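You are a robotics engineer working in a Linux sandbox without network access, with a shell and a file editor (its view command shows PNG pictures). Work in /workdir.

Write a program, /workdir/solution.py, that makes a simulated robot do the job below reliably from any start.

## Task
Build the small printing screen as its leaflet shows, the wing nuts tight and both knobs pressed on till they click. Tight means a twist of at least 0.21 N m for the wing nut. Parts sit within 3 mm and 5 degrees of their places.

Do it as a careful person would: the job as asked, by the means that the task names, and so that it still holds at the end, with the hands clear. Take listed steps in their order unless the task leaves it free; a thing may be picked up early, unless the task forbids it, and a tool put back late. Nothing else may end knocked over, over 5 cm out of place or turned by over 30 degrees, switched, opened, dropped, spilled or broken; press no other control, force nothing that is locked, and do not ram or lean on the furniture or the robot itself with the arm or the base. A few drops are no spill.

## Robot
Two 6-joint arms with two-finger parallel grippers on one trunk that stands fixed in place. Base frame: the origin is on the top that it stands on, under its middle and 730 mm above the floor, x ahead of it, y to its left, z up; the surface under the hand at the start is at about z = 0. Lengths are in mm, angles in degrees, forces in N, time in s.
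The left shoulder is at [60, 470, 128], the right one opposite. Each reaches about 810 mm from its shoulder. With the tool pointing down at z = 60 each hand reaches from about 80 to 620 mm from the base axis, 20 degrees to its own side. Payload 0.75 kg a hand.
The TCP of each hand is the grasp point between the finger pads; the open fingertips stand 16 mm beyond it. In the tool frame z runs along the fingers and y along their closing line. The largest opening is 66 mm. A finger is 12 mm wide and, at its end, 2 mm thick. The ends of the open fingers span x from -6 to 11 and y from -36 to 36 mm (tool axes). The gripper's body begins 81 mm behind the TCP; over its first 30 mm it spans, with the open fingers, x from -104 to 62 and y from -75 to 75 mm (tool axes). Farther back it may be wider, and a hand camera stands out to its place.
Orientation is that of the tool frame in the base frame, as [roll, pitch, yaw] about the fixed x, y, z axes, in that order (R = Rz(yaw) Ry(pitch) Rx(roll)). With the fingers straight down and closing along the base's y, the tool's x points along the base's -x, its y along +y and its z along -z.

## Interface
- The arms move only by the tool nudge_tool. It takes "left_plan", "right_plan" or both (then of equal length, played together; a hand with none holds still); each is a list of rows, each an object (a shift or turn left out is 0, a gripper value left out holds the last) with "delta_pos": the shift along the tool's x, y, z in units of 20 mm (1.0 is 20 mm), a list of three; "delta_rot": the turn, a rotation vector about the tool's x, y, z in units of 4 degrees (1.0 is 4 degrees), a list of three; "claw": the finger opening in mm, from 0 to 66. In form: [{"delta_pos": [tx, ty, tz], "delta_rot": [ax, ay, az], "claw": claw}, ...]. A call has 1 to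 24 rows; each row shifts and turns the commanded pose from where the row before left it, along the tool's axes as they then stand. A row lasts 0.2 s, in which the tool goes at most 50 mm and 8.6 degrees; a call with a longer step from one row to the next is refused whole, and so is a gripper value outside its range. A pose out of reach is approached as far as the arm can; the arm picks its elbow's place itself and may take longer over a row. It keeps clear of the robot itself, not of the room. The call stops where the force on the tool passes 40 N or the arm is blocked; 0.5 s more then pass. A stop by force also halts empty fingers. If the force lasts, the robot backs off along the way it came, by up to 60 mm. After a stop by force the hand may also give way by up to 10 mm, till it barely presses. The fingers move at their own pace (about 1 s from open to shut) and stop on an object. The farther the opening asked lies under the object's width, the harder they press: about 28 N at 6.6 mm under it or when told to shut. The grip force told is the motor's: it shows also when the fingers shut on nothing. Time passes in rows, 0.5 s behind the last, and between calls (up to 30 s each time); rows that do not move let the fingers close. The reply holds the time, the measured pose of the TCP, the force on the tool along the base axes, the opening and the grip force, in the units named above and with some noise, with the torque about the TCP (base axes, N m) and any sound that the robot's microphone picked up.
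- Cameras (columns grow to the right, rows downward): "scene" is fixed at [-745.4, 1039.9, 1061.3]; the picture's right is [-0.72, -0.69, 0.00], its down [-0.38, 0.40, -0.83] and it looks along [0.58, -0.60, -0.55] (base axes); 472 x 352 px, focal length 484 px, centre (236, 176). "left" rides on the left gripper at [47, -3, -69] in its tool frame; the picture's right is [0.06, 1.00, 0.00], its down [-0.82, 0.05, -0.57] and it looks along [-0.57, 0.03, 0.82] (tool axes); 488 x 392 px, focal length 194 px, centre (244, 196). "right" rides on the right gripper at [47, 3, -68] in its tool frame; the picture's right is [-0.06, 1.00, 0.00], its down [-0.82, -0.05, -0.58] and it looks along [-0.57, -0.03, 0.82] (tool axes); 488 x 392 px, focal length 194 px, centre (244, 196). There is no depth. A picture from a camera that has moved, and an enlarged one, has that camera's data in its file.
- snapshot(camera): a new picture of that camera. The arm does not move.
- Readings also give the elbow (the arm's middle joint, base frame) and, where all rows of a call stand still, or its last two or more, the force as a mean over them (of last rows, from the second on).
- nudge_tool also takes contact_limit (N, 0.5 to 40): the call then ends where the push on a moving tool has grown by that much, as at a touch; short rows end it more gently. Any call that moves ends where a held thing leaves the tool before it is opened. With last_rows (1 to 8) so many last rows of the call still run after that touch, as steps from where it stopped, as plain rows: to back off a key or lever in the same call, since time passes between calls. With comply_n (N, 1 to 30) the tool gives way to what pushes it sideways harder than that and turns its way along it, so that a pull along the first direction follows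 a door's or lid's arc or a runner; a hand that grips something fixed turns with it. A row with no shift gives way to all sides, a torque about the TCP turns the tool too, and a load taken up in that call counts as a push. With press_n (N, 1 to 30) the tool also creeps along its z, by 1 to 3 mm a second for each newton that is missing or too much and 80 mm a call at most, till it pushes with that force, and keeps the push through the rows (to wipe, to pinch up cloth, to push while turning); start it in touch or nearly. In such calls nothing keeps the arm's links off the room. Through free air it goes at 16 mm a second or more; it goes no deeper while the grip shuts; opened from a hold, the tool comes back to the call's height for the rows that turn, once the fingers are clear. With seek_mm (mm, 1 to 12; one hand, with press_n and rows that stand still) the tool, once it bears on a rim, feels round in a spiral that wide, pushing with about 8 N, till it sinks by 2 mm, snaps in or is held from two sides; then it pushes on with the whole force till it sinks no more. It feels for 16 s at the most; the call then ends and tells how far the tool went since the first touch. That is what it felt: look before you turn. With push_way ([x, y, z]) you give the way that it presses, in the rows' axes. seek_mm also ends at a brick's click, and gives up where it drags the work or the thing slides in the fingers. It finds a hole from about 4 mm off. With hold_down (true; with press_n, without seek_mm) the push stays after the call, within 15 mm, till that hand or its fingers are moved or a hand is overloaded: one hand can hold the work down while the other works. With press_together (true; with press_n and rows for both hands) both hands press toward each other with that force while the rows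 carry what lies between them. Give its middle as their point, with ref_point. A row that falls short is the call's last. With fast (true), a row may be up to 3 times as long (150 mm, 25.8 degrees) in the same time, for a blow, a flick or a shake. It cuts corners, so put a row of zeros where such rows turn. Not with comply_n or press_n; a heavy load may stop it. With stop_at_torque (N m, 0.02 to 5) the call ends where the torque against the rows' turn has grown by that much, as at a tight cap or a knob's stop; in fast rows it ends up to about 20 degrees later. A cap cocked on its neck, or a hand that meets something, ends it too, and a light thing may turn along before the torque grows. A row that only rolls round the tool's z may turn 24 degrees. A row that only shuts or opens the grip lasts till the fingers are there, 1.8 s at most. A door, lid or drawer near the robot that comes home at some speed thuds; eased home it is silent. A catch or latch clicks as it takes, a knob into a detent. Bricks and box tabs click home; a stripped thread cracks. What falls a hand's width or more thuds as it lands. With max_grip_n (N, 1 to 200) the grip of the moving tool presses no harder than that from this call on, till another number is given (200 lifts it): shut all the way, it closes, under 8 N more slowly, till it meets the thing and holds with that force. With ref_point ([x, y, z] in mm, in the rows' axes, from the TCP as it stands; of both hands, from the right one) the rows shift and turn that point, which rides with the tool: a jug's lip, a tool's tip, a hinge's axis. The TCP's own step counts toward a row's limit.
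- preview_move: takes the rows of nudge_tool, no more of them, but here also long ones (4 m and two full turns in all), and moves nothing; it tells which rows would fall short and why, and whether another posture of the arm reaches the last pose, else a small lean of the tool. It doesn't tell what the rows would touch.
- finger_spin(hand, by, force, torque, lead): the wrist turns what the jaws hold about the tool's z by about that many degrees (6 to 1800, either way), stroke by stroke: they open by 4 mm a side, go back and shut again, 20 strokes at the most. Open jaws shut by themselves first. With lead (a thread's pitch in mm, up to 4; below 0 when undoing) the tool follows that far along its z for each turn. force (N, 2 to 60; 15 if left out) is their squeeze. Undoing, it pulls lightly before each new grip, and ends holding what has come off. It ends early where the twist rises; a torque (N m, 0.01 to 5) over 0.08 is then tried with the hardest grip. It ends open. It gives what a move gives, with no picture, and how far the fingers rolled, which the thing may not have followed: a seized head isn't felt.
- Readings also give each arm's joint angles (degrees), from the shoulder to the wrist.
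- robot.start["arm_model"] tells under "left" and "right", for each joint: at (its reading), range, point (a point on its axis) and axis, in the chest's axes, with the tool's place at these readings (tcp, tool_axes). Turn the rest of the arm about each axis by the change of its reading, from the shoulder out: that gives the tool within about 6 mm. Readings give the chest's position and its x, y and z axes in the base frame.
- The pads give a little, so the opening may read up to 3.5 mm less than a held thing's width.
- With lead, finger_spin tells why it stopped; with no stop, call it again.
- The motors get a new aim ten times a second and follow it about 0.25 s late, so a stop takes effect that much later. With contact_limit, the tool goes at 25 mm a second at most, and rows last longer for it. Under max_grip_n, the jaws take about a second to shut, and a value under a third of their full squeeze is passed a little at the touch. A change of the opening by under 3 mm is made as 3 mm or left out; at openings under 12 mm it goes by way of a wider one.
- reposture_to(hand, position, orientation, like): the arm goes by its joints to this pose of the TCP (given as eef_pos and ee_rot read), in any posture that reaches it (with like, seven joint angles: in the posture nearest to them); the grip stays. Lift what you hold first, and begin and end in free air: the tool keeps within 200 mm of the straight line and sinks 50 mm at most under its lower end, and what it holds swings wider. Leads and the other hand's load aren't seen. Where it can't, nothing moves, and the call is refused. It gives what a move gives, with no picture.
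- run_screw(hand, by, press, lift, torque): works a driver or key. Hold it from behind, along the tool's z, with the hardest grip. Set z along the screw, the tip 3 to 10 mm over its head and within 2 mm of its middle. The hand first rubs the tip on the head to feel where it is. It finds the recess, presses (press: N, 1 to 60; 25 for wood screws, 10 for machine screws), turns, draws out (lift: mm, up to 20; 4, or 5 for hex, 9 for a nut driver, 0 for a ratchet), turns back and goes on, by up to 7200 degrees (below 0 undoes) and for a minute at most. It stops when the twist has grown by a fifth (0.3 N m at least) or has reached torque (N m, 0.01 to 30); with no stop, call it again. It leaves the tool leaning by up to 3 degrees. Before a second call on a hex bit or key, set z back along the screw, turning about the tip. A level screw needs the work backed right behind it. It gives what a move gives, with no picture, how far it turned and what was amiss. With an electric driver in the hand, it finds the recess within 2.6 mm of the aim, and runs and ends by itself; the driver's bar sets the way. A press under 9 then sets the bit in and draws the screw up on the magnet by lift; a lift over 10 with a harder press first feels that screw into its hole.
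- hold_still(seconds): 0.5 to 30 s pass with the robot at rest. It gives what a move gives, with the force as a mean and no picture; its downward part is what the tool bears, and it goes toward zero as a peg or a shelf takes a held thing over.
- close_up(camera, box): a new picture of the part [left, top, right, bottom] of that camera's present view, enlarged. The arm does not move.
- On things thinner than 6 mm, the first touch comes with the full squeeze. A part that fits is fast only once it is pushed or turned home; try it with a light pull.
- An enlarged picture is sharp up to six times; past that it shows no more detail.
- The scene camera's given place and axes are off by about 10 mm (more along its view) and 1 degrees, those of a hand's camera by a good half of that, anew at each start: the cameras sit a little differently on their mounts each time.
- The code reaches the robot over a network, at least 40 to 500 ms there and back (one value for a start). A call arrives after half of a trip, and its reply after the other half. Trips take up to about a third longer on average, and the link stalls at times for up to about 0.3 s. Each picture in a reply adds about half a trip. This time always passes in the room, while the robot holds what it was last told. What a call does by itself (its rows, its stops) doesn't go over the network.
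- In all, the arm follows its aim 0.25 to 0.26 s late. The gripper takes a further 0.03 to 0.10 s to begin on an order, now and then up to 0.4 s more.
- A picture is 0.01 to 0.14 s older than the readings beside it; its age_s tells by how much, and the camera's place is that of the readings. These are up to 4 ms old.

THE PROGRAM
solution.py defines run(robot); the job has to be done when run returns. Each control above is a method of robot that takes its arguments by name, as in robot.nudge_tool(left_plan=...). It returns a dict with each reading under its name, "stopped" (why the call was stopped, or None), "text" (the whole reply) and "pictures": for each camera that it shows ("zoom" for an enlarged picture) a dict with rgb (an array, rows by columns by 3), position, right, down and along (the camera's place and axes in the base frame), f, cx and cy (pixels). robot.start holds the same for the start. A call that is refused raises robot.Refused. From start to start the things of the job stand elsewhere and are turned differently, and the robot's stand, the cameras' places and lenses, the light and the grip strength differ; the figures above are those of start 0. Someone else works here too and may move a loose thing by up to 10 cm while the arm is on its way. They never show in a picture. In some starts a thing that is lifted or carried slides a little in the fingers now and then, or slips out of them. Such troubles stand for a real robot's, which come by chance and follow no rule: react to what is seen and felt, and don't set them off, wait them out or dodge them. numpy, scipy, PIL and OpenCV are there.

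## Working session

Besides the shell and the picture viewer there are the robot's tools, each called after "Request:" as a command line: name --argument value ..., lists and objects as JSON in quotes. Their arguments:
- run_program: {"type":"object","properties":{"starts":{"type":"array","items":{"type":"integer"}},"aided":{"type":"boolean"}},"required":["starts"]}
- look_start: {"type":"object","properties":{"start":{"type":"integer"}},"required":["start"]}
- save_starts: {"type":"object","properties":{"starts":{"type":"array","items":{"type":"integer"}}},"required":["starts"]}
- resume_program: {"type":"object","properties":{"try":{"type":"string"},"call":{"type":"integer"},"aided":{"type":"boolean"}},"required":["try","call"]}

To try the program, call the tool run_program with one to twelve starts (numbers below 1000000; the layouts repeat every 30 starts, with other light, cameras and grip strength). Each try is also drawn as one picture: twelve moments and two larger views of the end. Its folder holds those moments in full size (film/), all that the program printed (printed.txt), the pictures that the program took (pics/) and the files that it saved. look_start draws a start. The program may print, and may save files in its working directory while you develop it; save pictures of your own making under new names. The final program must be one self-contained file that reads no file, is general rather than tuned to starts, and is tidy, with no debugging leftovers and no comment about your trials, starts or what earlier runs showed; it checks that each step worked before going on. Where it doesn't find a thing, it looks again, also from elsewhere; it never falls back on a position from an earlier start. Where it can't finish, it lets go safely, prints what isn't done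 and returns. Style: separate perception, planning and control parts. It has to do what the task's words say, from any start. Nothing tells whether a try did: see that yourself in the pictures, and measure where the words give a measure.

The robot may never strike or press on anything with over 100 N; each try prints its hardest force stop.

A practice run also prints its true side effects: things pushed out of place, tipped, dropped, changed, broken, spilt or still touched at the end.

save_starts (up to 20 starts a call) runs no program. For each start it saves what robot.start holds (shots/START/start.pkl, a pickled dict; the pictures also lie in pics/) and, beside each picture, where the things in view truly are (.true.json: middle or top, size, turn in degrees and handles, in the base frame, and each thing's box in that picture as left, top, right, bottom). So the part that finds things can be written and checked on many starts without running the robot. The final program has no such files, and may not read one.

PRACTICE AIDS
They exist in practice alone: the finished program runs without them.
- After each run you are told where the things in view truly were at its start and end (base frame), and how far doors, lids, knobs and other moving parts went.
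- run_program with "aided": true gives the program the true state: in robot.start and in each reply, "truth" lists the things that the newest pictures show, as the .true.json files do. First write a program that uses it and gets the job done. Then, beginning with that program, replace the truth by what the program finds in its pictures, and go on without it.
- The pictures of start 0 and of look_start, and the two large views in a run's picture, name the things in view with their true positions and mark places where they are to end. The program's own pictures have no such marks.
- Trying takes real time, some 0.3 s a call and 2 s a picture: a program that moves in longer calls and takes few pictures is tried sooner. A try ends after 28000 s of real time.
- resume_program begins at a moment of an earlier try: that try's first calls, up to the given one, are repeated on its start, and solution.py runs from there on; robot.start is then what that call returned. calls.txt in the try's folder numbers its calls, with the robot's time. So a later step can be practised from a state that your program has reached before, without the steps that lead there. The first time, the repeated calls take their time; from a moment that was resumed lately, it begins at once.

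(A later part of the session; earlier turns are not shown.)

```bash
cd /workdir; wc -l src/*.py; ls runs | tail -5; cat src/i_skills.py
```

```text
   182 src/a_geometry.py
   198 src/b_models.py
   192 src/b_parts.py
   157 src/c_edges.py
   118 src/d_calibration.py
    65 src/e_detect.py
   156 src/e_map.py
   243 src/e_stock.py
   182 src/f_paths.py
   189 src/g_grips.py
   368 src/g_plan.py
   251 src/h_arm.py
   602 src/i_skills.py
   316 src/j_job.py
  3219 total
070_start48
070_start49
070_start50
070_start51
070_start52
# ======================================================================================
# Control: looking at, taking, carrying and placing parts
# ======================================================================================

NUT_GRIP_HEIGHT = 18.5
TWIST_WANTED = 0.38
STEADYING_FORCE = 10.0
MOST_DIPS = 14


class Missed(Exception):
    """A step did not turn out as planned; the parts must be looked for again."""


class Moved(Missed):
    """A part is there, but lies in a way that calls for another grip."""


def around(T, kind, margin=9.0):
    """Points round a part, to frame a close-up."""
    return apply(T, kind.middle + (kind.corners - kind.middle) * (1 + 2 * margin / kind.size))


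def pin_tips(kind, goal):
    return apply(goal, pin_places(kind) + (0, 0, kind.drop + 10 * (kind is SHORT_BAR)))


def round_point(p, half):
    """Points round a place, to frame a close-up."""
    return p + half * np.array(list(itertools.product((-1, 1), repeat=3)))


def level_x(tool):
    """The level direction from the fingers toward the camera's side."""
    return unit(tool[:3, 0] * (1, 1, 0))


class Hand:
    """The skills of one arm."""

    def __init__(self, arm, scene):
        self.arm, self.scene, self.side, self.room = arm, scene, arm.side, arm.room
        self.part, self.held, self.width, self.origin = None, None, 0.0, None
        self.parked = False

    # ---- moving ----

    def load(self):
        tips = fingertips(round(self.arm.gap))
        return tips if self.part is None else np.vstack([tips, apply(self.held, self.part.kind.corners)])

    def raised(self, tool, height=CARRY_HEIGHT):
        """The pose over this one at which fingers and load are at least this high, and a bar somewhat higher."""
        height += 14 * bool(self.part and self.part.kind in BARS)
        return self.arm.above(tool, max(0, height - apply(tool, self.load())[:, 2].min()))

    def rise(self, height=CARRY_HEIGHT):
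        """Goes straight up or, where the arm can't, up and toward the middle of its reach."""
        arm = self.arm
        if not arm.in_step:
            arm.sync()
        goal = self.raised(arm.tool, height)
        if goal[2, 3] < arm.tool[2, 3] + 4:
            return
        away = unit((sweet_spot(self.side) - goal[:3, 3]) * (1, 1, 0))
        for aside in (0, 10, 25, 60):
            try:
                return arm.line(shift(*aside * away) @ goal)
            except OutOfReach:
                continue
        raise Blocked("the hand can't rise")

    def travel(self, goal, claw=None):
        """Goes up, over everything, and down to the goal."""
        arm, self.parked = self.arm, False
        miss = pose_error(goal, arm.tool)
        if norm(miss[:2]) > 15 or norm(miss[3:]) > 8 or not arm.in_step:
            self.rise()
            arm.swing(self.raised(goal), 30.0, claw=claw, load=self.load())
            arm.sync()
        if norm(pose_error(goal, arm.tool)) > 2.5 or claw is not None and abs(arm.gap - claw) > 2:
            arm.line(goal, claw=claw)

    def park(self):
        if not self.parked:
            self.rise(115)
            self.arm.swing(from_shoulder(self.side, 14, 320, 230), load=self.load())
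            self.parked = True

    # ---- looking ----

    def check_pose(self, part, least):
        """Fits a part's pose anew from where the hand is; tells whether it was there."""
        kind = part.kind
        picture = self.arm.look() if kind in BARS else self.arm.look_closely(around(part.pose, kind, 11))
        fit = refit(picture, kind, part.pose, self.scene.before(part))
        keep('check', picture, (kind.model, fit.pose))
        note('check', kind.name, fit.quality, fit.count, pose_error(fit.pose, part.pose))
        if fit.quality > least:
            part.pose = fit.pose
        return fit.quality > least

    def inspect(self, part, view, least):
        """Finds out what a roughly known small part is and how it lies; tells whether one fitted at least this well."""
        p, scene = part.middle, self.scene
        self.travel(view, 66)
        picture = self.arm.look_closely(p + WASHER.corners * (2.8, 2.8, 8) - (0, 0, 10))
        missing = [kind for kind in SMALL_PARTS if scene.open_seats(kind)]
        found = small_part_at(picture, p, scene.floors_near(p), missing, part.kind, scene.blockers([part], -1.0), least)
        keep('inspect', picture, *([(found.kind.model, found.pose)] if found else []))
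        note('inspect', self.side, part.kind.name, p, *([found.kind.name, found.middle - p, tilt_of(found.pose)] if found else []))
        if found:
            part.kind, part.pose, part.seen_closely = found.kind, found.pose, True
        return bool(found)

    def measure_hold(self, pictures):
        """Fits where the part sits between the fingers."""
        fit = fit_in_fingers([picture.relative_to(picture.tool) for picture in pictures], self.part.kind, self.held)
        keep('hold', pictures[-1].relative_to(pictures[-1].tool), (self.part.kind.model, fit.pose))
        note('hold', fit.quality, fit.count, pose_error(fit.pose, self.held))
        found = fit.quality > (0.56 if self.part.kind in BARS else 0.35)
        self.held = fit.pose if found else self.held
        return found

    def frame_of_hold(self):
        """Points that frame the held part for a close-up; of a bar, the end beyond the fingers."""
        kind, now = self.part.kind, self.arm.tool @ self.held
        far_end = min(apply(now, pin_places(kind)), key=lambda p: p @ level_x(self.arm.tool))
        return round_point(far_end + 12 * UP, 18) if kind in BARS else around(now, kind, 7)

    def look_at_hold(self):
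        self.check_hold()
        wide = [self.arm.look()] if self.part.kind in BARS else []
        return self.measure_hold(wide + [self.arm.look_closely(self.frame_of_hold())])

    def things_before_panel(self, modelled):
        held = [(self.part.kind.model, self.arm.tool @ self.held, 0.7)] if self.part else []
        return held + self.scene.blockers([self.part] + modelled)

    def measure_panel(self, pictures):
        """Fits the panel's pose as this arm sees it from here."""
        scene = self.scene
        model, modelled = scene.assembly()
        blockers, start = self.things_before_panel(modelled), levelled(scene.panel, 0)
        search = (6, 4, 3, 2, 1.2, 0.7, 0.4)
        fit = fit_model(pictures, model, start, (0.5, 0.5, 3, 5, 5, 2), search, None, blockers)
        if fit.quality < 0.75:
            starts = [shift(x, y) @ start for x, y in rectangle(7, 7)]
            starts += [turned_about(self.arm.tool[:3, 3], rot_z(turn)) @ start for turn in (-3, 3, -7, 7)]
            again = best_fit(pictures, model, starts, (0.5, 0.5, 4, 8, 8, 2), search, blockers)
            fit = again if again.quality > fit.quality + 0.05 + 0.03 * max(abs(again.pose[2, 3]) - 3, 0) else fit
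        if fit.quality < 0.45:
            fit = find_panel(pictures[0], start, model) or fit
        keep('panel', pictures[0], (model, fit.pose))
        note('panel', fit.quality, fit.count, pose_error(fit.pose, start))
        if fit.quality < 0.45:
            raise Missed("the panel is not where it was")
        scene.move_panel(fit.pose)

    # ---- taking and letting go ----

    def grasp(self, part, grip):
        """Shuts the fingers on a part, after a last look at it from just above."""
        arm, kind, before = self.arm, part.kind, part.pose
        self.travel(arm.above(grip.tool_for(before), 45), grip.opening)
        if not self.check_pose(part, 0.68 if kind in BARS else 0.5):
            part.seen_closely = kind in BARS
            raise Missed(f"a {kind.name} is not where it was")
        turned = norm(pose_error(part.pose, before)[3:]) > 20 and kind not in (WASHER, KNOB)
        if turned or norm(part.middle - apply(before, kind.middle)) > 25:
            raise Moved(f"a {kind.name} has been moved")
        tool = shift(*(part.middle - apply(before, kind.middle))) @ grip.tool_for(before)
        if kind in BARS or kind is NUT:
            tool = turned_about(part.middle, rot_z(pose_error(part.pose, before)[5])) @ tool
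        clear = part.blocks()[0][3] + 4 - apply(tool, fingertips(grip.opening))[:, 2].min()
        arm.come_down(tool, 1.8 if kind in BARS else 1.2, clear, 1.5 * grip.touch)
        if grip.touch and kind is NUT:
            arm.dip(0.5, 6)
        elif grip.touch:
            arm.relax()
        note('at grip', pose_error(tool, arm.tool))
        arm.set_grip(0)
        note('gripped', arm.gap, arm.squeeze, pose_error(tool, arm.tool))
        if not grip.holds(arm.gap):
            raise Missed(f"the fingers did not close on a {kind.name}")
        self.part, self.width, self.origin = part, arm.gap, part.pose
        self.held = squared(kind, inverse(arm.tool) @ part.pose)

    def take(self, part, grip):
        """Lifts a part; a bar may sag in the fingers and is then lifted higher."""
        self.grasp(part, grip)
        self.rise()
        self.width = self.arm.gap if abs(self.arm.gap - self.width) < 5 else self.width
        self.check_hold()
        if part.kind in BARS:
            self.look_at_hold()
            self.rise()

    def check_hold(self):
        if abs(self.arm.gap - self.width) > 3.5 or self.arm.squeeze < 5:
            self.part = None
            raise Missed("a part slipped out of the fingers")

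    def release(self, spare=13):
        self.part.pose = self.arm.tool @ self.held
        self.part = None
        self.arm.set_grip(min(self.width + spare, 66))

    def put(self, goal, look=True):
        """Sets the held part down so that it has this pose when it is let go."""
        arm, kind, planned = self.arm, self.part.kind, goal @ inverse(self.held)
        floor = self.scene.floor_under(apply(goal, kind.middle), [self.part])
        self.travel(arm.above(planned, 30))
        if look:
            self.look_at_hold()
        for share in (1, 0.66, 0.33, 0):
            tool = blend(planned, goal @ inverse(self.held), share)
            lowest = min(kind.model.lowest(tool @ self.held), apply(tool, fingertips(round(arm.gap)))[:, 2].min())
            tool = shift(z=floor - lowest) @ tool
            if self.room.reachable(self.side, tool, 1):
                break
        arm.come_down(tool, 3.0, beyond=1.5)
        note('put', share, pose_error(tool, arm.tool), 'tilt', tilt_of(arm.tool @ self.held))
        arm.relax()
        tipping = kind in BARS and abs(tool[2, 1]) > 0.45
        self.release(8 if tipping else 13)
        if tipping:
            self.back_out()
        self.rise()

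    def let_go(self):
        """Puts a held part back where it was taken from, opens the fingers and rises."""
        if self.part:
            try:
                self.check_hold()
                self.put(self.origin)
            except (Missed, Blocked):
                self.part = None
        if not self.parked:
            self.arm.set_grip(np.clip(self.arm.gap + 12, 20, 66))
            self.rise(115)

    def back_out(self):
        """Draws a banked hand level away from a bar: the upper finger tips it over, the lower one slides out."""
        arm = self.arm
        away = -unit(arm.tool[:3, 1] * (1, 1, 0)) * np.sign(arm.tool[2, 1])
        for distance in (38, 28, 18):
            goal = shift(*distance * away + 2 * UP) @ arm.tool
            if self.room.reachable(self.side, goal, 1):
                return arm.line(goal, 6)

    def pull_panel(self, bar, grip, goal):
        """Slides the panel to a goal by one of its bars."""
        arm, scene = self.arm, self.scene
        self.grasp(bar, grip)
        self.part, start = None, levelled(scene.panel, 0)
        handle = inverse(start) @ shift(z=2) @ arm.tool
        miss = pose_error(goal, start)
        count = int(max(norm(miss[:2]) / 8, abs(miss[5]) / 2)) + 1
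        arm.follow([arm.joints(blend(start, goal, t) @ handle) for t in np.r_[0, eased(count)]], rest=1)
        arm.dip(2)
        scene.move_panel(levelled(arm.tool @ inverse(handle), 0))
        arm.set_grip(grip.opening)
        self.rise(100)
        self.measure_panel([arm.look()])

    # ---- mounting ----

    def view_of_pins(self, goal):
        """A pose near a goal from which the camera looks as steeply as it can past the held part at the nearest pin."""
        kind, seated = self.part.kind, goal @ inverse(self.held)
        over, ahead = shift(z=kind.drop + (22 if kind in BARS else 16)) @ seated, level_x(seated)
        camera = over @ self.arm.calibration.mount()
        to_tip = max(pin_tips(kind, goal), key=lambda tip: tip @ ahead) - camera[:3, 3]
        slant = max(np.degrees(np.arctan2(-camera[:3, 2] @ ahead, -camera[2, 2])) - 35, -12 * (kind in BARS))
        along = to_tip @ ahead - to_tip[2] * np.tan(np.radians(slant))
        if kind in BARS:
            inward = unit((self.scene.panel - goal)[:3, 3] * (1, 1, 0))
            offsets = [share * along * ahead + aside * inward for share in (1, 0.7, 0) for aside in (30, -30)]
        else:
            offsets = [min(share * along, -17) * ahead for share in (1, 0.7, 0)]
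        views = (shift(*offset) @ over for offset in offsets)
        return next((view for view in views if self.room.reachable(self.side, view, 1)), self.arm.above(seated, kind.drop + 22))

    def aim(self, seat):
        """Measures the held part and its pins from one place; `seat` is its goal in the panel's frame.

        Returns that goal as this arm sees it.
        """
        kind, arm, scene = self.part.kind, self.arm, self.scene
        self.travel(self.view_of_pins(scene.panel @ seat))
        self.check_hold()
        pictures = [arm.look()]
        self.measure_panel(pictures)
        goal = scene.panel @ seat
        subjects = [round_point(tip, 9) for tip in pin_tips(kind, goal) if pictures[0].inside(pictures[0].project(tip), 8)]
        pictures += [arm.look_closely(points) for points in subjects + [self.frame_of_hold()]]
        if not self.measure_hold([pictures[0], pictures[-1]]):
            raise Missed(f"the {kind.name} in the fingers can't be made out")
        carriers = scene.mounted(SHORT_BAR) if kind is KNOB else []
        hiding = [(kind.model, arm.tool @ self.held, 0.7)] + scene.blockers([self.part] + carriers, 0.0)
        spread = (0.1, 0.1, 0.4 if kind in BARS else 0.01, 1.2, 1.2, 1.0 if kind in BARS else 0.05)
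        starts = [goal] + [shift(x, y) @ goal for x, y in rectangle(1.3, 1.3)]
        fit = best_fit(pictures[1:-1], kind.pins, starts, spread, (2, 1.3, 0.8, 0.5, 0.3), hiding)
        keep('pins', pictures[1], (kind.pins, fit.pose))
        keep('pinsb', pictures[-2], (kind.pins, fit.pose))
        note('pins', len(pictures) - 2, fit.quality, fit.count, pose_error(fit.pose, goal))
        return fit.pose if fit.quality > 0.45 else goal

    def heights_over(self, goal):
        """How far the held part is above its goal, at each pin."""
        places = pin_places(self.part.kind)
        return (apply(self.arm.tool @ self.held, places) - apply(goal, places))[:, 2]

    def set_on_pins(self, goal):
        """Lines the held part up just above the pins and dips it onto them."""
        arm, kind = self.arm, self.part.kind
        entry = shift(z=kind.drop) @ goal @ inverse(self.held)
        pins = apply(self.held, pin_places(kind))
        arm.line(arm.swung_up(entry, 20 if kind in BARS else 14))
        arm.settle(arm.swung_up(entry, 6 if kind in (NUT, KNOB) else 5), 0.7 if kind in BARS else 0.45, pins)
        arm.dip(self.heights_over(goal).mean() - kind.drop + (1 if kind is NUT else 5.5), 5 * (kind is KNOB))

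    def depths_on_pins(self, goal):
        """How far the held part has sunk below each pin's tip; a bar that has barely begun to is pressed on."""
        kind = self.part.kind
        self.look_at_hold()
        depths = kind.drop - self.heights_over(goal)
        note('on pins', -depths, tilt_of(self.arm.tool @ self.held))
        if kind in BARS and 1.2 < depths.max() < 5 and depths.min() < 3.5:
            self.arm.dip(4, 3)
            self.look_at_hold()
            note('pressed on', self.heights_over(goal) - kind.drop, self.arm.push)
        return kind.drop - self.heights_over(goal)

    def slide_to(self, T):
        """Moves the held part, or the place where it was held, straight to a pose."""
        self.arm.line(T @ inverse(self.held), 6)
        note('slid', pose_error(self.arm.tool @ self.held, T))

    def hanging_bar(self, goal):
        """The fit of a bar that has been let go on its studs, where the push may have taken the panel along."""
        kind, ends = self.part.kind, pin_places(self.part.kind)
        pushed = (self.arm.tool @ self.held - goal)[:2, 3]
        heights = [(0, 0), (9, 9), (9, 0), (0, 9), (18, 18), (18, 0), (0, 18)]
        starts = [shift(*share * pushed) @ goal @ pose(rot_y(np.degrees(b - a) / (2 * ends[0, 0])), (0, 0, (a + b) / 2))
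                  for a, b in heights for share in (0, 0.5, 1)]
        picture = self.arm.look()
        fit = best_fit([picture], kind.model, starts, (1.5, 1.5, 2, 3, 3, 3), (5, 3, 2, 1.2, 0.7, 0.4))
        keep('ends', picture, (kind.model, fit.pose))
        note('ends', fit.quality, (apply(fit.pose, ends) - apply(goal, ends))[:, 2], pose_error(fit.pose, goal)[:2])
        return fit

    def seat_bar(self, goal):
        """Lets a bar slide down its studs, pushed outward so that the laps' shoulders clear each other.

        Where an end catches, the bar is lifted a little and pushed away from that end as well.
        """
        arm, kind, scene = self.arm, self.part.kind, self.scene
        push = outward = unit((goal - scene.panel)[:3, 3] * (1, 1, 0))
        if kind is LONG_BAR:
            self.slide_to(shift(z=14) @ goal)
        height = self.heights_over(goal).mean()
        lifted = shift(z=4 if kind is LONG_BAR and height < 16.5 else max(height, 11.5)) @ goal
        for attempt in range(4):
            self.slide_to(shift(*4.5 * push) @ lifted)
            arm.set_grip(self.width + 16)
            caught = self.hanging_bar(goal)
            if caught.quality < 0.6:
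                raise Missed(f"a {kind.name} can't be made out on its studs")
            dragged = shift(*(caught.pose - goal)[:2, 3])
            scene.move_panel(dragged @ scene.panel)
            goal = dragged @ goal
            ends = (apply(caught.pose, pin_places(kind)) - apply(goal, pin_places(kind)))[:, 2]
            if ends.max() < 3.5:
                return True
            way = np.sign(ends[1] - ends[0]) if abs(ends[1] - ends[0]) > 4 else (-1) ** attempt
            push, lifted = outward + way * goal[:3, 0], shift(z=3.5) @ caught.pose
            self.slide_to(shift(z=-1) @ caught.pose)
            arm.set_grip(0)
            self.held = squared(kind, inverse(arm.tool) @ caught.pose)
            self.slide_to(lifted)
        return False

    def click_in(self, went_too_far):
        """Pushes harder and harder till a click is heard; tells whether one was."""
        arm = self.arm
        for force in range(4, 33, 4):
            if "snap" in arm.sounds or went_too_far() or arm.push > 32:
                break
            arm.dip(1.5, force)
        note('pushed', force, arm.sounds, arm.reply[self.side + "_contact_force"])
        arm.relax()
        return "snap" in arm.sounds

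    def hangs_on_thread(self, goal):
        """Whether the washer has stayed close under the held wing nut as that was lifted."""
        arm = self.arm
        self.check_hold()
        picture = arm.look_closely(around(arm.tool @ self.held, NUT, 12) - 3 * UP)
        self.measure_hold([picture])
        nut = arm.tool @ self.held
        starts = [levelled(T, z) for T in (goal, nut) for z in (goal[2, 3] - WASHER_HEIGHT, nut[2, 3] - 6)]
        washer = best_fit([picture], WASHER.model, starts, (1, 1, 0.01, 1, 1, 2), (3, 2, 1.2, 0.7, 0.4), [(NUT.model, nut, 0.5)])
        keep('lift', picture, (NUT.model, nut), (WASHER.model, washer.pose))
        note('lifted', pose_error(nut, goal)[:3], 'washer', washer.quality, (nut - washer.pose)[:3, 3], arm.push)
        apart = nut[:3, 3] - washer.pose[:3, 3]
        return apart[2] < 9.5 and norm(apart[:2]) < 3.5 if washer.quality > 0.45 else arm.push < -5.5

    def start_nut(self, goal):
        """Turns the held wing nut on the stud's tip, and tries with a light pull whether it has caught."""
        arm = self.arm
        middle, half = arm.slack(arm.q)
        arm.send([arm.q + middle + (0, half[1] / 2, 0, 0, 0, 0)])
        angle = min(120 - arm.q[5], 240)
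        if arm.roll(angle, 15):
            raise Missed("a wing nut did not go on its thread")
        down = arm.tool
        for lift in (7, 10):
            arm.line(shift(z=lift) @ arm.tool)
            if self.hangs_on_thread(goal):
                arm.line(down)
                return True
        if arm.roll(-angle):
            raise Blocked("the hand can't turn back")
        return False

    def bring_home(self, goal):
        """Takes the held part from its pins' tips as far down as it goes in the grip; tells at which pins it went."""
        part = self.part
        if part.kind is NUT:
            return np.array([self.start_nut(goal)])
        depths = self.depths_on_pins(goal)
        entered = (depths > (2 if part.kind in BARS else 1.5)) & (tilt_of(self.arm.tool @ self.held) < 10)
        if part.kind in BARS:
            return entered & self.seat_bar(goal) if entered.all() else (depths > 2) & (depths > depths.min() + 2.5)
        if entered.all() and part.kind is KNOB:
            self.arm.sounds = ""
            self.slide_to(shift(z=2) @ goal)
            entered = self.heights_over(goal) < KNOB.drop - 4.5
        if entered.all() and part.kind is KNOB:
            part.fast = self.click_in(lambda: self.heights_over(goal)[0] < -4)
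        return entered

    def find_pins(self, seat):
        """Dips the held part here and there round its measured pins till it goes on them."""
        arm, kind, search = self.arm, self.part.kind, PinSearch(self.part.kind)
        lever = np.radians(pin_places(kind)[0, 0]) or 1.0
        for _ in range(MOST_DIPS):
            measured, offset = self.aim(seat), search.best_offset()
            if kind is NUT and (tilt_of(self.held) < 173 or norm(self.held[:2, 3]) > 3.3):
                raise Missed("a wing nut sits askew in the fingers")
            axes = rot_z(yaw_of(measured if kind in BARS else arm.tool))
            goal = shift(*axes[:, :2] @ offset[:2]) @ measured @ pose(rot_z(offset[2] / lever))
            self.set_on_pins(goal)
            landed = pose_error(arm.tool @ self.held, measured)
            landed = np.r_[landed[:3] @ axes[:, :2], landed[5] * lever * (kind in BARS)]
            note('offset', offset, 'landed', landed)
            went_in = self.bring_home(goal)
            if went_in.all():
                return
            search.learn((offset + landed) / 2, went_in)
            arm.line(arm.above(arm.tool, max(kind.drop + 8 - self.heights_over(goal).min(), 0)))
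        raise Missed(f"a {kind.name} did not go on")

    def mount(self, index, seat):
        """Puts the held part on the seat with this index; `seat` is its goal in the panel's frame."""
        part = self.part
        self.find_pins(seat)
        self.arm.relax()
        self.release()
        part.seat = index
        self.rise()
        if not self.sits_right(part):
            part.seat, part.fast, part.seen_closely = None, False, False
            raise Missed(f"a {part.kind.name} does not sit right")
        part.fast |= part.kind in (*BARS, WASHER)

    def sits_right(self, part):
        """Looks whether a part is on its seat; a wing nut may still be high on its thread."""
        kind, scene = part.kind, self.scene
        scene.snap_to_seat(part)
        self.measure_panel([self.arm.look()])
        seen = self.check_pose(part, 0.35) and scene.is_at_seat(part, part.seat)
        note('sits', seen, pose_error(part.pose, scene.seat_pose(kind, part.seat)))
        scene.snap_to_seat(part)
        return seen

    # ---- making fast ----

    def press_on(self, tool):
        """Brings the shut fingertips down on something whose place is tied to the panel."""
        arm, on_panel = self.arm, inverse(self.scene.panel) @ tool
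        self.travel(arm.above(tool, 50), 44)
        self.measure_panel([arm.look()])
        tool = self.scene.panel @ on_panel
        arm.set_grip(0)
        arm.come_down(tool, 1.8, 12, 1)
        note('press on', pose_error(tool, arm.tool))

    def keep_pressing(self):
        if self.arm.push < 0.6 * STEADYING_FORCE:
            self.arm.dip(1, STEADYING_FORCE)
            note('helper', self.arm.push)

    def press_knob(self, knob, tool):
        """Presses a knob home from above."""
        self.arm.sounds = ""
        self.press_on(tool)
        clicked = self.click_in(lambda: self.arm.tool[2, 3] < tool[2, 3] - 6)
        self.rise(90)
        self.arm.set_grip(44)
        knob.fast = True
        if not (self.sits_right(knob) or clicked):
            knob.seat, knob.fast = None, False
            raise Missed("a knob did not click home")

    def over_nut(self, nut, across, height, wrist):
        """The upright tool over a nut, turned by `across` to its wings, with the wrist as near this angle as may be."""
        tools = [tool_pose(nut.pose[:3, 3] + (0, 0, height), yaw_of(nut.pose) + across + flip) for flip in (0, 180)]
        return min(tools, key=lambda tool: abs(solve_joints(self.side, tool)[5] - wrist))

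    def find_nut(self, nut, tool):
        """Turns the open hand to a pose's heading and measures the nut from there; the panel creeps along with it."""
        arm = self.arm
        turn = solve_joints(self.side, tool)[5] - solve_joints(self.side, arm.tool)[5]
        if abs(turn) > 3 and arm.roll(turn):
            raise Blocked("the hand can't turn back")
        before = nut.pose
        if not self.check_pose(nut, 0.45):
            raise Missed("a wing nut is not on its stud")
        found = levelled(nut.pose)
        self.scene.move_panel(shift(*(found - before)[:2, 3]) @ self.scene.panel)
        nut.pose = found

    def close_in(self, tool, across):
        """Brings the open fingers round a nut, unless they are there already."""
        arm = self.arm
        miss = pose_error(tool, arm.tool)
        if abs(miss[5]) > 4 and arm.roll(-miss[5]):
            raise Blocked("the hand can't turn to a wing nut")
        if norm(miss[:2]) > across or abs(miss[2]) > 1.5 or norm(miss[3:5]) > 2:
            arm.come_down(tool, 0.7 * across, min(-miss[2], 22))

    def turn_with(self, nut, action):
        """Does something with the fingers shut on a nut, and keeps track of how far that has turned."""
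        arm = self.arm
        arm.set_grip(0)
        before = arm.q[5]
        result = action()
        angle = arm.q[5] - before
        nut.pose = shift(z=-angle / 360) @ nut.pose @ pose(rot_z(-angle))
        note('turned', angle, arm.gap, arm.torque, arm.reply[self.side + "_contact_force"])
        if arm.in_step:
            arm.relax()
        arm.set_grip(44)
        if not arm.in_step:
            arm.sync()
        return result

    def spin_nut(self, nut):
        """Half a turn by the wings' tips; tells whether the nut met resistance."""
        arm = self.arm
        self.find_nut(nut, self.over_nut(nut, 90, NUT_GRIP_HEIGHT, -65))
        tool = self.over_nut(nut, 90, NUT_GRIP_HEIGHT, arm.q[5])
        self.close_in(tool, 1.4)
        note('spin', pose_error(tool, arm.tool), 'height', nut.pose[2, 3] - self.scene.seat_pose(NUT, nut.seat)[2, 3])
        return bool(self.turn_with(nut, lambda: arm.roll(min(180, 155 - arm.q[5]), 10, stop_at_torque=0.12)))

    def twist_nut(self, nut):
        """Up to a sixth of a turn by the boss, till the twist is well over the least; returns the twist read."""
        arm = self.arm
        self.find_nut(nut, self.over_nut(nut, -15, NUT_GRIP_HEIGHT, -40))
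        tool = self.over_nut(nut, -15, NUT_GRIP_HEIGHT, arm.q[5]) @ shift(x=-3.2)
        self.close_in(tool, 1.0)

        def twist_harder():
            unloaded, turned_by, twists = arm.torque, 0, [0.0]
            while turned_by < 66 and min(twists[-2:]) < TWIST_WANTED and twists[-1] < TWIST_WANTED + 0.08:
                step = 6 if twists[-1] < 0.2 else 3 if twists[-1] < TWIST_WANTED else 1
                turned_by += step
                if arm.roll(step):
                    break
                twists.append(arm.torque)
            note('twist', arm.gap, unloaded, twists)
            return max(twists)
        return self.turn_with(nut, twist_harder)

    def screw_down(self, nut, steady_frame):
        """Runs a started nut down and tightens it; `steady_frame` is called before each turn."""
        resisting = False
        for _ in range(26):
            steady_frame()
            if not resisting:
                resisting = self.spin_nut(nut)
                continue
            twist_read = self.twist_nut(nut)
            if twist_read >= TWIST_WANTED:
                nut.fast = True
                return
            resisting = twist_read > 0.16
        raise Missed("a wing nut does not get tight")
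```

```bash
cd /workdir; cat dev/t45.py; cat src/c_edges.py; cat src/b_parts.py
```

```text
from rp import *
from sol import *
import subprocess,re
np.set_printoptions(precision=1,suppress=True,linewidth=200)
R=[]
runs=sorted(f.split('/')[-2] for f in glob.glob('/workdir/runs/0[67]*/calls.pkl') if f.split('/')[-2][:3] in sys.argv[1:])
for run in runs:
    L=[l.split() for l in subprocess.run(['/workdir/dev/n.sh',run,'0','99999','200'],capture_output=True,text=True).stdout.replace('[',' ').replace(']',' ').split('\n') if l]
    kind=None; C=calls(run); pins=kept_list(run,'pins')
    for i,w in enumerate(L):
        if w[1]=='transfer': kind=w[3]; first=True
        if w[1]=='pins' and kind=='wing':
            nxt=[v for v in L[i+1:i+40] if v[1] in('pins','sits','SETBACK')][0]; off=[v for v in L[i+1:i+6] if v[1]=='offset']
            if not off: continue
            n=min(m for m in pins if m>=int(w[0])); cam,tool,Ts=kept(run,n,'pins'); goal=Ts[0]
            job=job_at(run,n); P=pic(run,n-1,job); P.camera=cam
            held=kept(run,n,'hold')[2][0]; P.blockers=finger_blockers(tool,31.7)
            start=shift(z=-WASHER_HEIGHT)@goal; sight=unit(start[:3,3]-cam[:3,3])
            f=best_fit([P],WASHER.model,[shift(*d*sight)@start for d in(0,-4,4)],(.3,.3,.01,5,5,5),(2,1.3,.8,.5,.3),[(NUT.model,tool@held,.7),(NUT.pins,goal,.3)])
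            R.append((run[4:],n,first,nxt[1]=='sits',f.quality,*(f.pose-start)[:3,3],float(w[3]),np.hypot(float(off[0][6]),float(off[0][7])))); first=False
pickle.dump(R,open('/tmp/r45_'+sys.argv[1]+'.pkl','wb'))
# ======================================================================================
# Perception: pictures, and fitting a model's pose to their edges
# ======================================================================================


def contrast(a, b):
    """How unlike two colours (in linear light) look."""
    return 260 * np.linalg.norm(a ** 0.22 - b ** 0.22, axis=-1)


class Picture:
    """A picture, its camera's pose, and the posed models that may hide things in it."""

    def __init__(self, data, camera, blockers=()):
        self.rgb = np.ascontiguousarray(data["rgb"][..., :3])
        self.f, self.centre = data["f"], np.array([data["cx"], data["cy"]], float)
        self.size = np.array(self.rgb.shape[1::-1])
        self.camera, self.blockers = camera, list(blockers)
        self.light = cv2.GaussianBlur(((self.rgb.astype(np.float32) + 14) / 269) ** 2.4, (0, 0), 0.8)
        steps = contrast(self.light[2:], self.light[:-2])
        self.faint = 3.0 + 1.5 * float(np.percentile(steps, 40))

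    def relative_to(self, frame):
        """The same picture with all poses given in another frame."""
        other, back = copy.copy(self), inverse(frame)
        other.camera = back @ self.camera
        other.blockers = [(model, back @ T, margin) for model, T, margin in self.blockers]
        return other

    def project(self, X):
        Y = apply(inverse(self.camera), X)
        return self.centre + self.f * Y[..., :2] / np.maximum(Y[..., 2:], 1e-3)

    def inside(self, uv, border=3.0):
        return np.all((uv > border) & (uv < self.size - border), axis=-1)

    def on_plane(self, uv, z):
        """Where the rays through these pixels meet the height z."""
        uv = np.asarray(uv, float)
        rays = np.concatenate([(uv - self.centre) / self.f, np.ones_like(uv[..., :1])], -1) @ self.camera[:3, :3].T
        return self.camera[:3, 3] + rays * (z - self.camera[2, 3]) / np.minimum(rays[..., 2:], -1e-3)

    def hidden(self, X, extra=()):
        hidden = np.zeros(len(X), bool)
        for model, T, margin in self.blockers + list(extra):
            back = inverse(T)
            hidden |= model.hides(apply(back, self.camera[:3, 3]), apply(back, X), margin)
        return hidden

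    def shows(self, X, border=3.0):
        return self.inside(self.project(X), border) & ~self.hidden(X)

    def colours(self, uv):
        grid = (uv - 0.5).astype(np.float32)
        return cv2.remap(self.light, grid[..., 0], grid[..., 1], cv2.INTER_LINEAR, borderMode=cv2.BORDER_REPLICATE)


def edge_samples(picture, model, T, blockers, limit=350):
    """Evenly spaced points (model frame) on the edges that the picture should show."""
    eye = apply(inverse(T), picture.camera[:3, 3])
    a, b, weight, owner = model.edges_seen_from(eye)
    ua, ub = picture.project(apply(T, a)), picture.project(apply(T, b))
    length = np.linalg.norm(ub - ua, axis=1) * (picture.inside(ua) | picture.inside(ub))
    ends = np.cumsum(np.minimum(length, 200))
    if not len(ends) or ends[-1] < 10:
        return np.zeros((0, 3)), np.zeros((0, 3)), np.zeros(0)
    step = max(2.0, ends[-1] / limit)
    places = np.arange(step / 2, ends[-1], step)
    k = np.searchsorted(ends, places)
    X = b[k] + (a - b)[k] * ((ends[k] - places) / np.minimum(length[k], 200))[:, None]
    world = apply(T, X)
    keep = picture.inside(picture.project(world), 4) & ~model.self_hidden(eye, X, owner[k])
    keep &= ~picture.hidden(world, blockers)
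    return X[keep], unit(b - a)[k][keep], weight[k][keep]


def match_edges(picture, world, along, reach):
    """For each point: the nearest strong edge across its line, the line's normal, the edge's clarity."""
    uv = picture.project(world)
    tangent = unit(picture.project(world + 0.05 * along) - uv)
    normal = np.c_[tangent[:, 1], -tangent[:, 0]]
    offsets = np.arange(-np.ceil(reach) - 2, np.ceil(reach) + 2.1, 0.5)
    line = uv[:, None] + normal[:, None] * offsets[None, :, None]
    profile = sum(picture.colours(line + tangent[:, None] * s) for s in (-1.5, 0, 1.5)) / 3
    slope = np.linalg.norm(profile[:, 4:] - profile[:, :-4], axis=2)
    left, middle, right = slope[:, :-2], slope[:, 1:-1], slope[:, 2:]
    offsets, strength = offsets[3:-3], contrast(profile[:, 5:-1], profile[:, 1:-5])
    merit = np.sqrt(strength) * np.exp(-0.7 * (offsets / reach) ** 2) * ((middle >= left) & (middle > right))
    rows, k = np.arange(len(uv)), merit.argmax(1)
    a, b, c = left[rows, k], middle[rows, k], right[rows, k]
    offset = offsets[k] + 0.25 * np.clip((c - a) / np.maximum(2 * b - a - c, 1e-9), -1, 1)
    clarity = np.clip(strength[rows, k] / picture.faint - 1, 0, 1) * (merit[rows, k] > 0)
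    return uv + normal * offset[:, None], normal, clarity


class Fit:
    """A fitted pose, the share of its edges that were found, and how well the edges fix it."""

    def __init__(self, T, quality=0.0, count=0, information=None):
        self.pose, self.quality, self.count, self.information = T, quality, count, information


def fit_model(pictures, model, start, spread, search, prior=None, blockers=()):
    """Moves the model from `start` till its edges lie on those of the pictures.

    The spread says how far the pose may lie from the prior: turns about and shifts along the
    base axes at the model's origin. The search lists how far (mm) to look for edges in each round.
    """
    prior = start if prior is None else prior
    stiffness = 1 / np.array(spread, float) ** 2
    fit = Fit(start)
    for distance in search:
        T, matches = fit.pose, []
        for picture in pictures:
            X, along, weight = edge_samples(picture, model, T, blockers)
            if len(X) > 5:
                depth = np.median(apply(inverse(picture.camera) @ T, X)[:, 2])
                scale = picture.f / depth
                reach = float(np.clip(distance * scale, 2.0, 60.0))
                found = match_edges(picture, apply(T, X), along @ T[:3, :3].T, reach)
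                matches.append((picture, X, weight, reach, 0.25 + 0.08 * scale, *found))
        if not matches:
            return Fit(T)
        for _ in range(3):
            H, g, found, total = np.zeros((6, 6)), np.zeros(6), 0.0, 0.0
            for picture, X, weight, reach, noise, edge, normal, clarity in matches:
                world = apply(T, X)
                Y = apply(inverse(picture.camera), world)
                miss = ((edge - picture.project(world)) * normal).sum(1)
                pull = np.c_[normal, -(normal * Y[:, :2]).sum(1) / Y[:, 2]] * (picture.f / Y[:, 2:])
                pull = pull @ picture.camera[:3, :3].T
                J = np.c_[np.radians(np.cross(world - T[:3, 3], pull)), pull]
                w = weight * clarity / (1 + (miss / max(reach / 3, noise)) ** 2) ** 2
                w *= min(1.0, 40 / weight.sum()) / max(noise, reach / 10) ** 2
                H += J.T @ (J * w[:, None])
                g += J.T @ (w * miss)
                found += (weight * clarity * np.exp(-(miss / (2.5 * noise)) ** 2)).sum()
                total += weight.sum()
            back = pose_error(prior, T)[[3, 4, 5, 0, 1, 2]]
            step = np.linalg.solve(H + np.diag(stiffness), g + stiffness * back)
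            T = pose(rot_of(step[:3]) @ T[:3, :3], T[:3, 3] + step[3:])
        fit = Fit(T, found / total, sum(len(match[1]) for match in matches), H)
    return fit


def best_fit(pictures, model, starts, spread, search, blockers=()):
    """Tries all starts roughly and goes on with the few best."""
    def merit(fit):
        return fit.quality * min(1.0, fit.count / 60)
    rough = [(fit_model(pictures, model, T, spread, search[:-2], T, blockers), T) for T in starts]
    rough = sorted(rough, key=lambda tried: -merit(tried[0]))[:3]
    return max((fit_model(pictures, model, fit.pose, spread, search[-3:], T, blockers) for fit, T in rough), key=merit)


def camera_pose(data):
    U, _, V = np.linalg.svd(np.c_[data["right"], data["down"], data["along"]])
    return pose(U @ V, data["position"])
# ======================================================================================
# The kinds of parts, their places on the panel, and what is known about the table
# ======================================================================================


class Kind:
    """A kind of part.

    Its seats are poses on the panel. The pins that it goes on are given in a seat's frame, and `drop`
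    is the height over the seat at which it meets their tips. Besides upright it can rest in the given
    stances, and it rights itself when it is let go with a tilt of up to `topple`.
    """

    def __init__(self, name, model, size, seats, pins, drop, stances=(), topple=0):
        self.name, self.model, self.seats = name, model, seats
        self.pins, self.drop, self.topple = Model(pins), drop, topple
        self.size = np.array(size, float)
        self.middle = np.array([0, 0, size[2] / 2])
        self.corners = np.array(list(itertools.product((-0.5, 0.5), (-0.5, 0.5), (0, 1)))) * self.size
        self.stances = [self.resting(R) for R in (np.eye(3), *stances)]

    def resting(self, R):
        """The pose with this orientation that has its middle over the origin and touches the height 0."""
        return pose(R, (*-(R @ self.middle)[:2], -self.model.lowest(pose(R))))


FRAME_TOP = PANEL_TOP + BAR_HEIGHT
WASHER_TOP = FRAME_TOP + WASHER_HEIGHT
LONG_BAR = Kind("long bar", bar_model(130, 0), (260, 28, 20), [shift(0, y, PANEL_TOP) for y in (86, -86)],
                stud(116, 0, PANEL_TOP) + stud(-116, 0, PANEL_TOP), STUD_TOP - PANEL_TOP,
                [rot_x(90), rot_x(-90), rot_x(180)], 45)
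SHORT_BAR = Kind("short bar", bar_model(100, 10, *peg(BAR_HEIGHT)), (200, 28, 32),
                 [flat_pose(x, 0, 90, PANEL_TOP) for x in (116, -116)],
                 stud(86, 0, PANEL_TOP) + stud(-86, 0, PANEL_TOP), STUD_TOP - PANEL_TOP - 10,
                 [rot_x(roll) for roll in (90, -90, 133, -133, 180)], 45)
WASHER = Kind("washer", washer_model(), (22, 22, WASHER_HEIGHT), [shift(x, y, FRAME_TOP) for x, y in STUDS],
              stud(base=FRAME_TOP), STUD_TOP - FRAME_TOP, [rot_x(tilt) for tilt in (25, 50, 72, 90)], 60)
NUT = Kind("wing nut", nut_model(), (33, 14, 18), [shift(x, y, WASHER_TOP) for x, y in STUDS],
           stud(base=WASHER_TOP), STUD_TOP - WASHER_TOP,
           [rot_x(90), rot_x(119), rot_x(90) @ rot_z(23), rot_x(90) @ rot_z(-23), rot_x(180)], 41)
KNOB = Kind("knob", knob_model(), (28, 28, 30), [shift(x, 0, FRAME_TOP) for x in (116, -116)],
            peg(0), PEG_HEIGHT, [rot_x(77), rot_x(180)], 15)
BARS, SMALL_PARTS = (LONG_BAR, SHORT_BAR), (WASHER, NUT, KNOB)
LEAFLET_ORDER = BARS + SMALL_PARTS
BAR_MIDDLE = BAR_HEIGHT / 2 * UP
BOARD_TOP, RAIL_TOP = 7.0, 17.0


def pin_places(kind):
    """Where the pins go through a part."""
    return np.array([(x * (kind.size[0] / 2 - 14), 0, 0) for x in ((1, -1) if kind in BARS else (0,))], float)


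class Part:
    """One part: loose, or on a seat of the panel, and there perhaps made fast."""

    def __init__(self, kind, T, seen=True):
        self.kind, self.pose, self.seen_closely = kind, T, seen
        self.seat, self.fast = None, False

    @property
    def middle(self):
        return apply(self.pose, self.kind.middle)

    @property
    def upright(self):
        return tilt_of(self.pose) < 20

    def blocks(self):
        """Upright boxes round the part: each the pose of its foot, half length, half width and top."""
        T, corners = self.pose, self.kind.corners
        foot = flat_pose(*self.middle[:2], yaw_of(T) if abs(T[2, 0]) < 0.9 else 0)
        boxes = []
        if self.kind is SHORT_BAR:
            corners = np.minimum(corners, (np.inf, np.inf, BAR_HEIGHT))
            tip = apply(T, (0, 0, BAR_HEIGHT + PEG_HEIGHT - 4))
            boxes.append((shift(*tip[:2]), 5, 5, tip[2] + 4))
        corners = apply(inverse(foot) @ T, corners)
        if not self.seen_closely:
            return [(foot, 17, 17, corners[:, 2].max())]
        low, high = corners.min(0), corners.max(0)
        return [(foot @ shift(*(low + high)[:2] / 2), *(high - low)[:2] / 2, high[2])] + boxes

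    def outline(self):
        """Points on the table round the part's edge."""
        foot, half_x, half_y, _ = self.blocks()[0]
        along = np.linspace(-half_x, half_x, int(half_x / 8) + 2)
        return apply(foot, [(x, y, 0) for x in along for y in (-half_y, half_y)])


def gap_to_blocks(X, blocks):
    """How far the points stay beside or above the boxes."""
    if not len(blocks) or not len(X):
        return np.inf
    feet, half_x, half_y, top = (np.array(column) for column in zip(*blocks))
    Y = (X[None, :, :2] - feet[:, None, :2, 3]) @ feet[:, :2, :2]
    beside = np.abs(Y) - np.c_[half_x, half_y][:, None]
    beside = np.linalg.norm(np.maximum(beside, 0), axis=2) + np.minimum(beside.max(2), 0)
    return float(np.maximum(beside, X[:, 2] - top[:, None]).min())


def panel_block(T):
    return T, 130, 100, PANEL_TOP


class Scene:
    """The panel, the parts, the washers' rest, and a map of the distance to all other things on the table.

    The hints are places worth a close look when a part is missing.
    """

    def __init__(self):
        self.panel, self.rest, self.elbow_room = None, None, None
        self.parts, self.hints = [], []

    def move_panel(self, T):
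        for part in self.mounted():
            part.pose = T @ inverse(self.panel) @ part.pose
        self.panel = T

    def seat_pose(self, kind, seat):
        return self.panel @ kind.seats[seat]

    def is_at_seat(self, part, seat):
        """Whether a part's pose is that of a seat; a wing nut or a knob that is not fast yet may stand higher."""
        pins = pin_places(part.kind)
        places = apply(inverse(self.seat_pose(part.kind, seat)) @ part.pose, pins)
        across = np.linalg.norm(np.abs(places[:, :2]) - np.abs(pins[:, :2]), axis=1).max()
        highest = part.kind.drop + 3 if part.kind in (NUT, KNOB) and not part.fast else 4
        return part.upright and across < (8 if part.kind is NUT else 5) and -5 < places[:, 2].max() < highest

    def snap_to_seat(self, part):
        """Gives a mounted part its seat's pose; a wing nut keeps its turn and its height on the thread."""
        seat = self.seat_pose(part.kind, part.seat)
        height = np.clip(part.pose[2, 3] - seat[2, 3], 0, part.kind.drop) * (part.kind in (NUT, KNOB) and not part.fast)
        part.pose = flat_pose(*seat[:2, 3], yaw_of(part.pose), seat[2, 3] + height) if part.kind is NUT else shift(z=height) @ seat

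    def adopt_seated(self):
        """Counts the loose parts that were seen on an open seat as mounted."""
        for part in self.loose():
            for seat in self.open_seats(part.kind):
                if part.seen_closely and self.is_at_seat(part, seat):
                    part.seat, part.fast = seat, part.kind in (*BARS, WASHER)
                    self.snap_to_seat(part)

    def loose(self, kind=None):
        return [part for part in self.parts if part.seat is None and kind in (None, part.kind)]

    def mounted(self, kind=None):
        return [part for part in self.parts if part.seat is not None and kind in (None, part.kind)]

    def open_seats(self, kind):
        taken = [part.seat for part in self.mounted(kind)]
        return [seat for seat in range(len(kind.seats)) if seat not in taken]

    def unfinished_seats(self, kind):
        finished = [part.seat for part in self.mounted(kind) if part.fast]
        return [seat for seat in range(len(kind.seats)) if seat not in finished]

    def blocks(self, without=()):
        blocks = [(self.panel @ shift(x, y), 3, 3, STUD_TOP) for x, y in STUDS]
        blocks += [] if self.rest is None else [(self.rest @ shift(y=y), 75, 5.5, RAIL_TOP) for y in (31, -31)]
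        return blocks + [block for part in self.parts if part not in without for block in part.blocks()]

    def blockers(self, without=(), margin=0.5):
        return [(part.kind.model, part.pose, margin) for part in self.parts if part not in without and part.seen_closely]

    def before(self, part):
        """The things that may hide a part: the studs, and the parts that it does not rest on."""
        foot = part.kind.model.lowest(part.pose)
        below = [other for other in self.parts if other.blocks()[0][3] < foot + 4]
        return [(PANEL, self.panel, 0.3)] + self.blockers([part] + below)

    def assembly(self):
        """The model of the panel with its bars and washers, and those parts."""
        parts = [part for part in self.mounted() if part.kind in (*BARS, WASHER)]
        pieces = [moved(piece, part.kind.seats[part.seat]) for part in parts for piece in part.kind.model.pieces]
        return Model(PANEL.pieces + pieces), parts

    def floors_near(self, p):
        """The heights at which a small part near this point may rest."""
        floors = {self.floor_under(p + step) for step in flat([(0, 0), *rectangle(6, 6)], 0)}
        return sorted(floors | ({BOARD_TOP} if RAIL_TOP in floors else set()))

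    def floor_under(self, p, without=()):
        """The height of whatever lies under a point."""
        floors = [panel_block(self.panel)]
        floors += [part.blocks()[0] for part in self.parts if part.kind in BARS and part not in without]
        if self.rest is not None:
            floors.append((self.rest, 75, 55, RAIL_TOP))
        point = np.array([[p[0], p[1], -1e3]])
        return max([0.0] + [floor[3] for floor in floors if gap_to_blocks(point, [floor]) <= 0])
```

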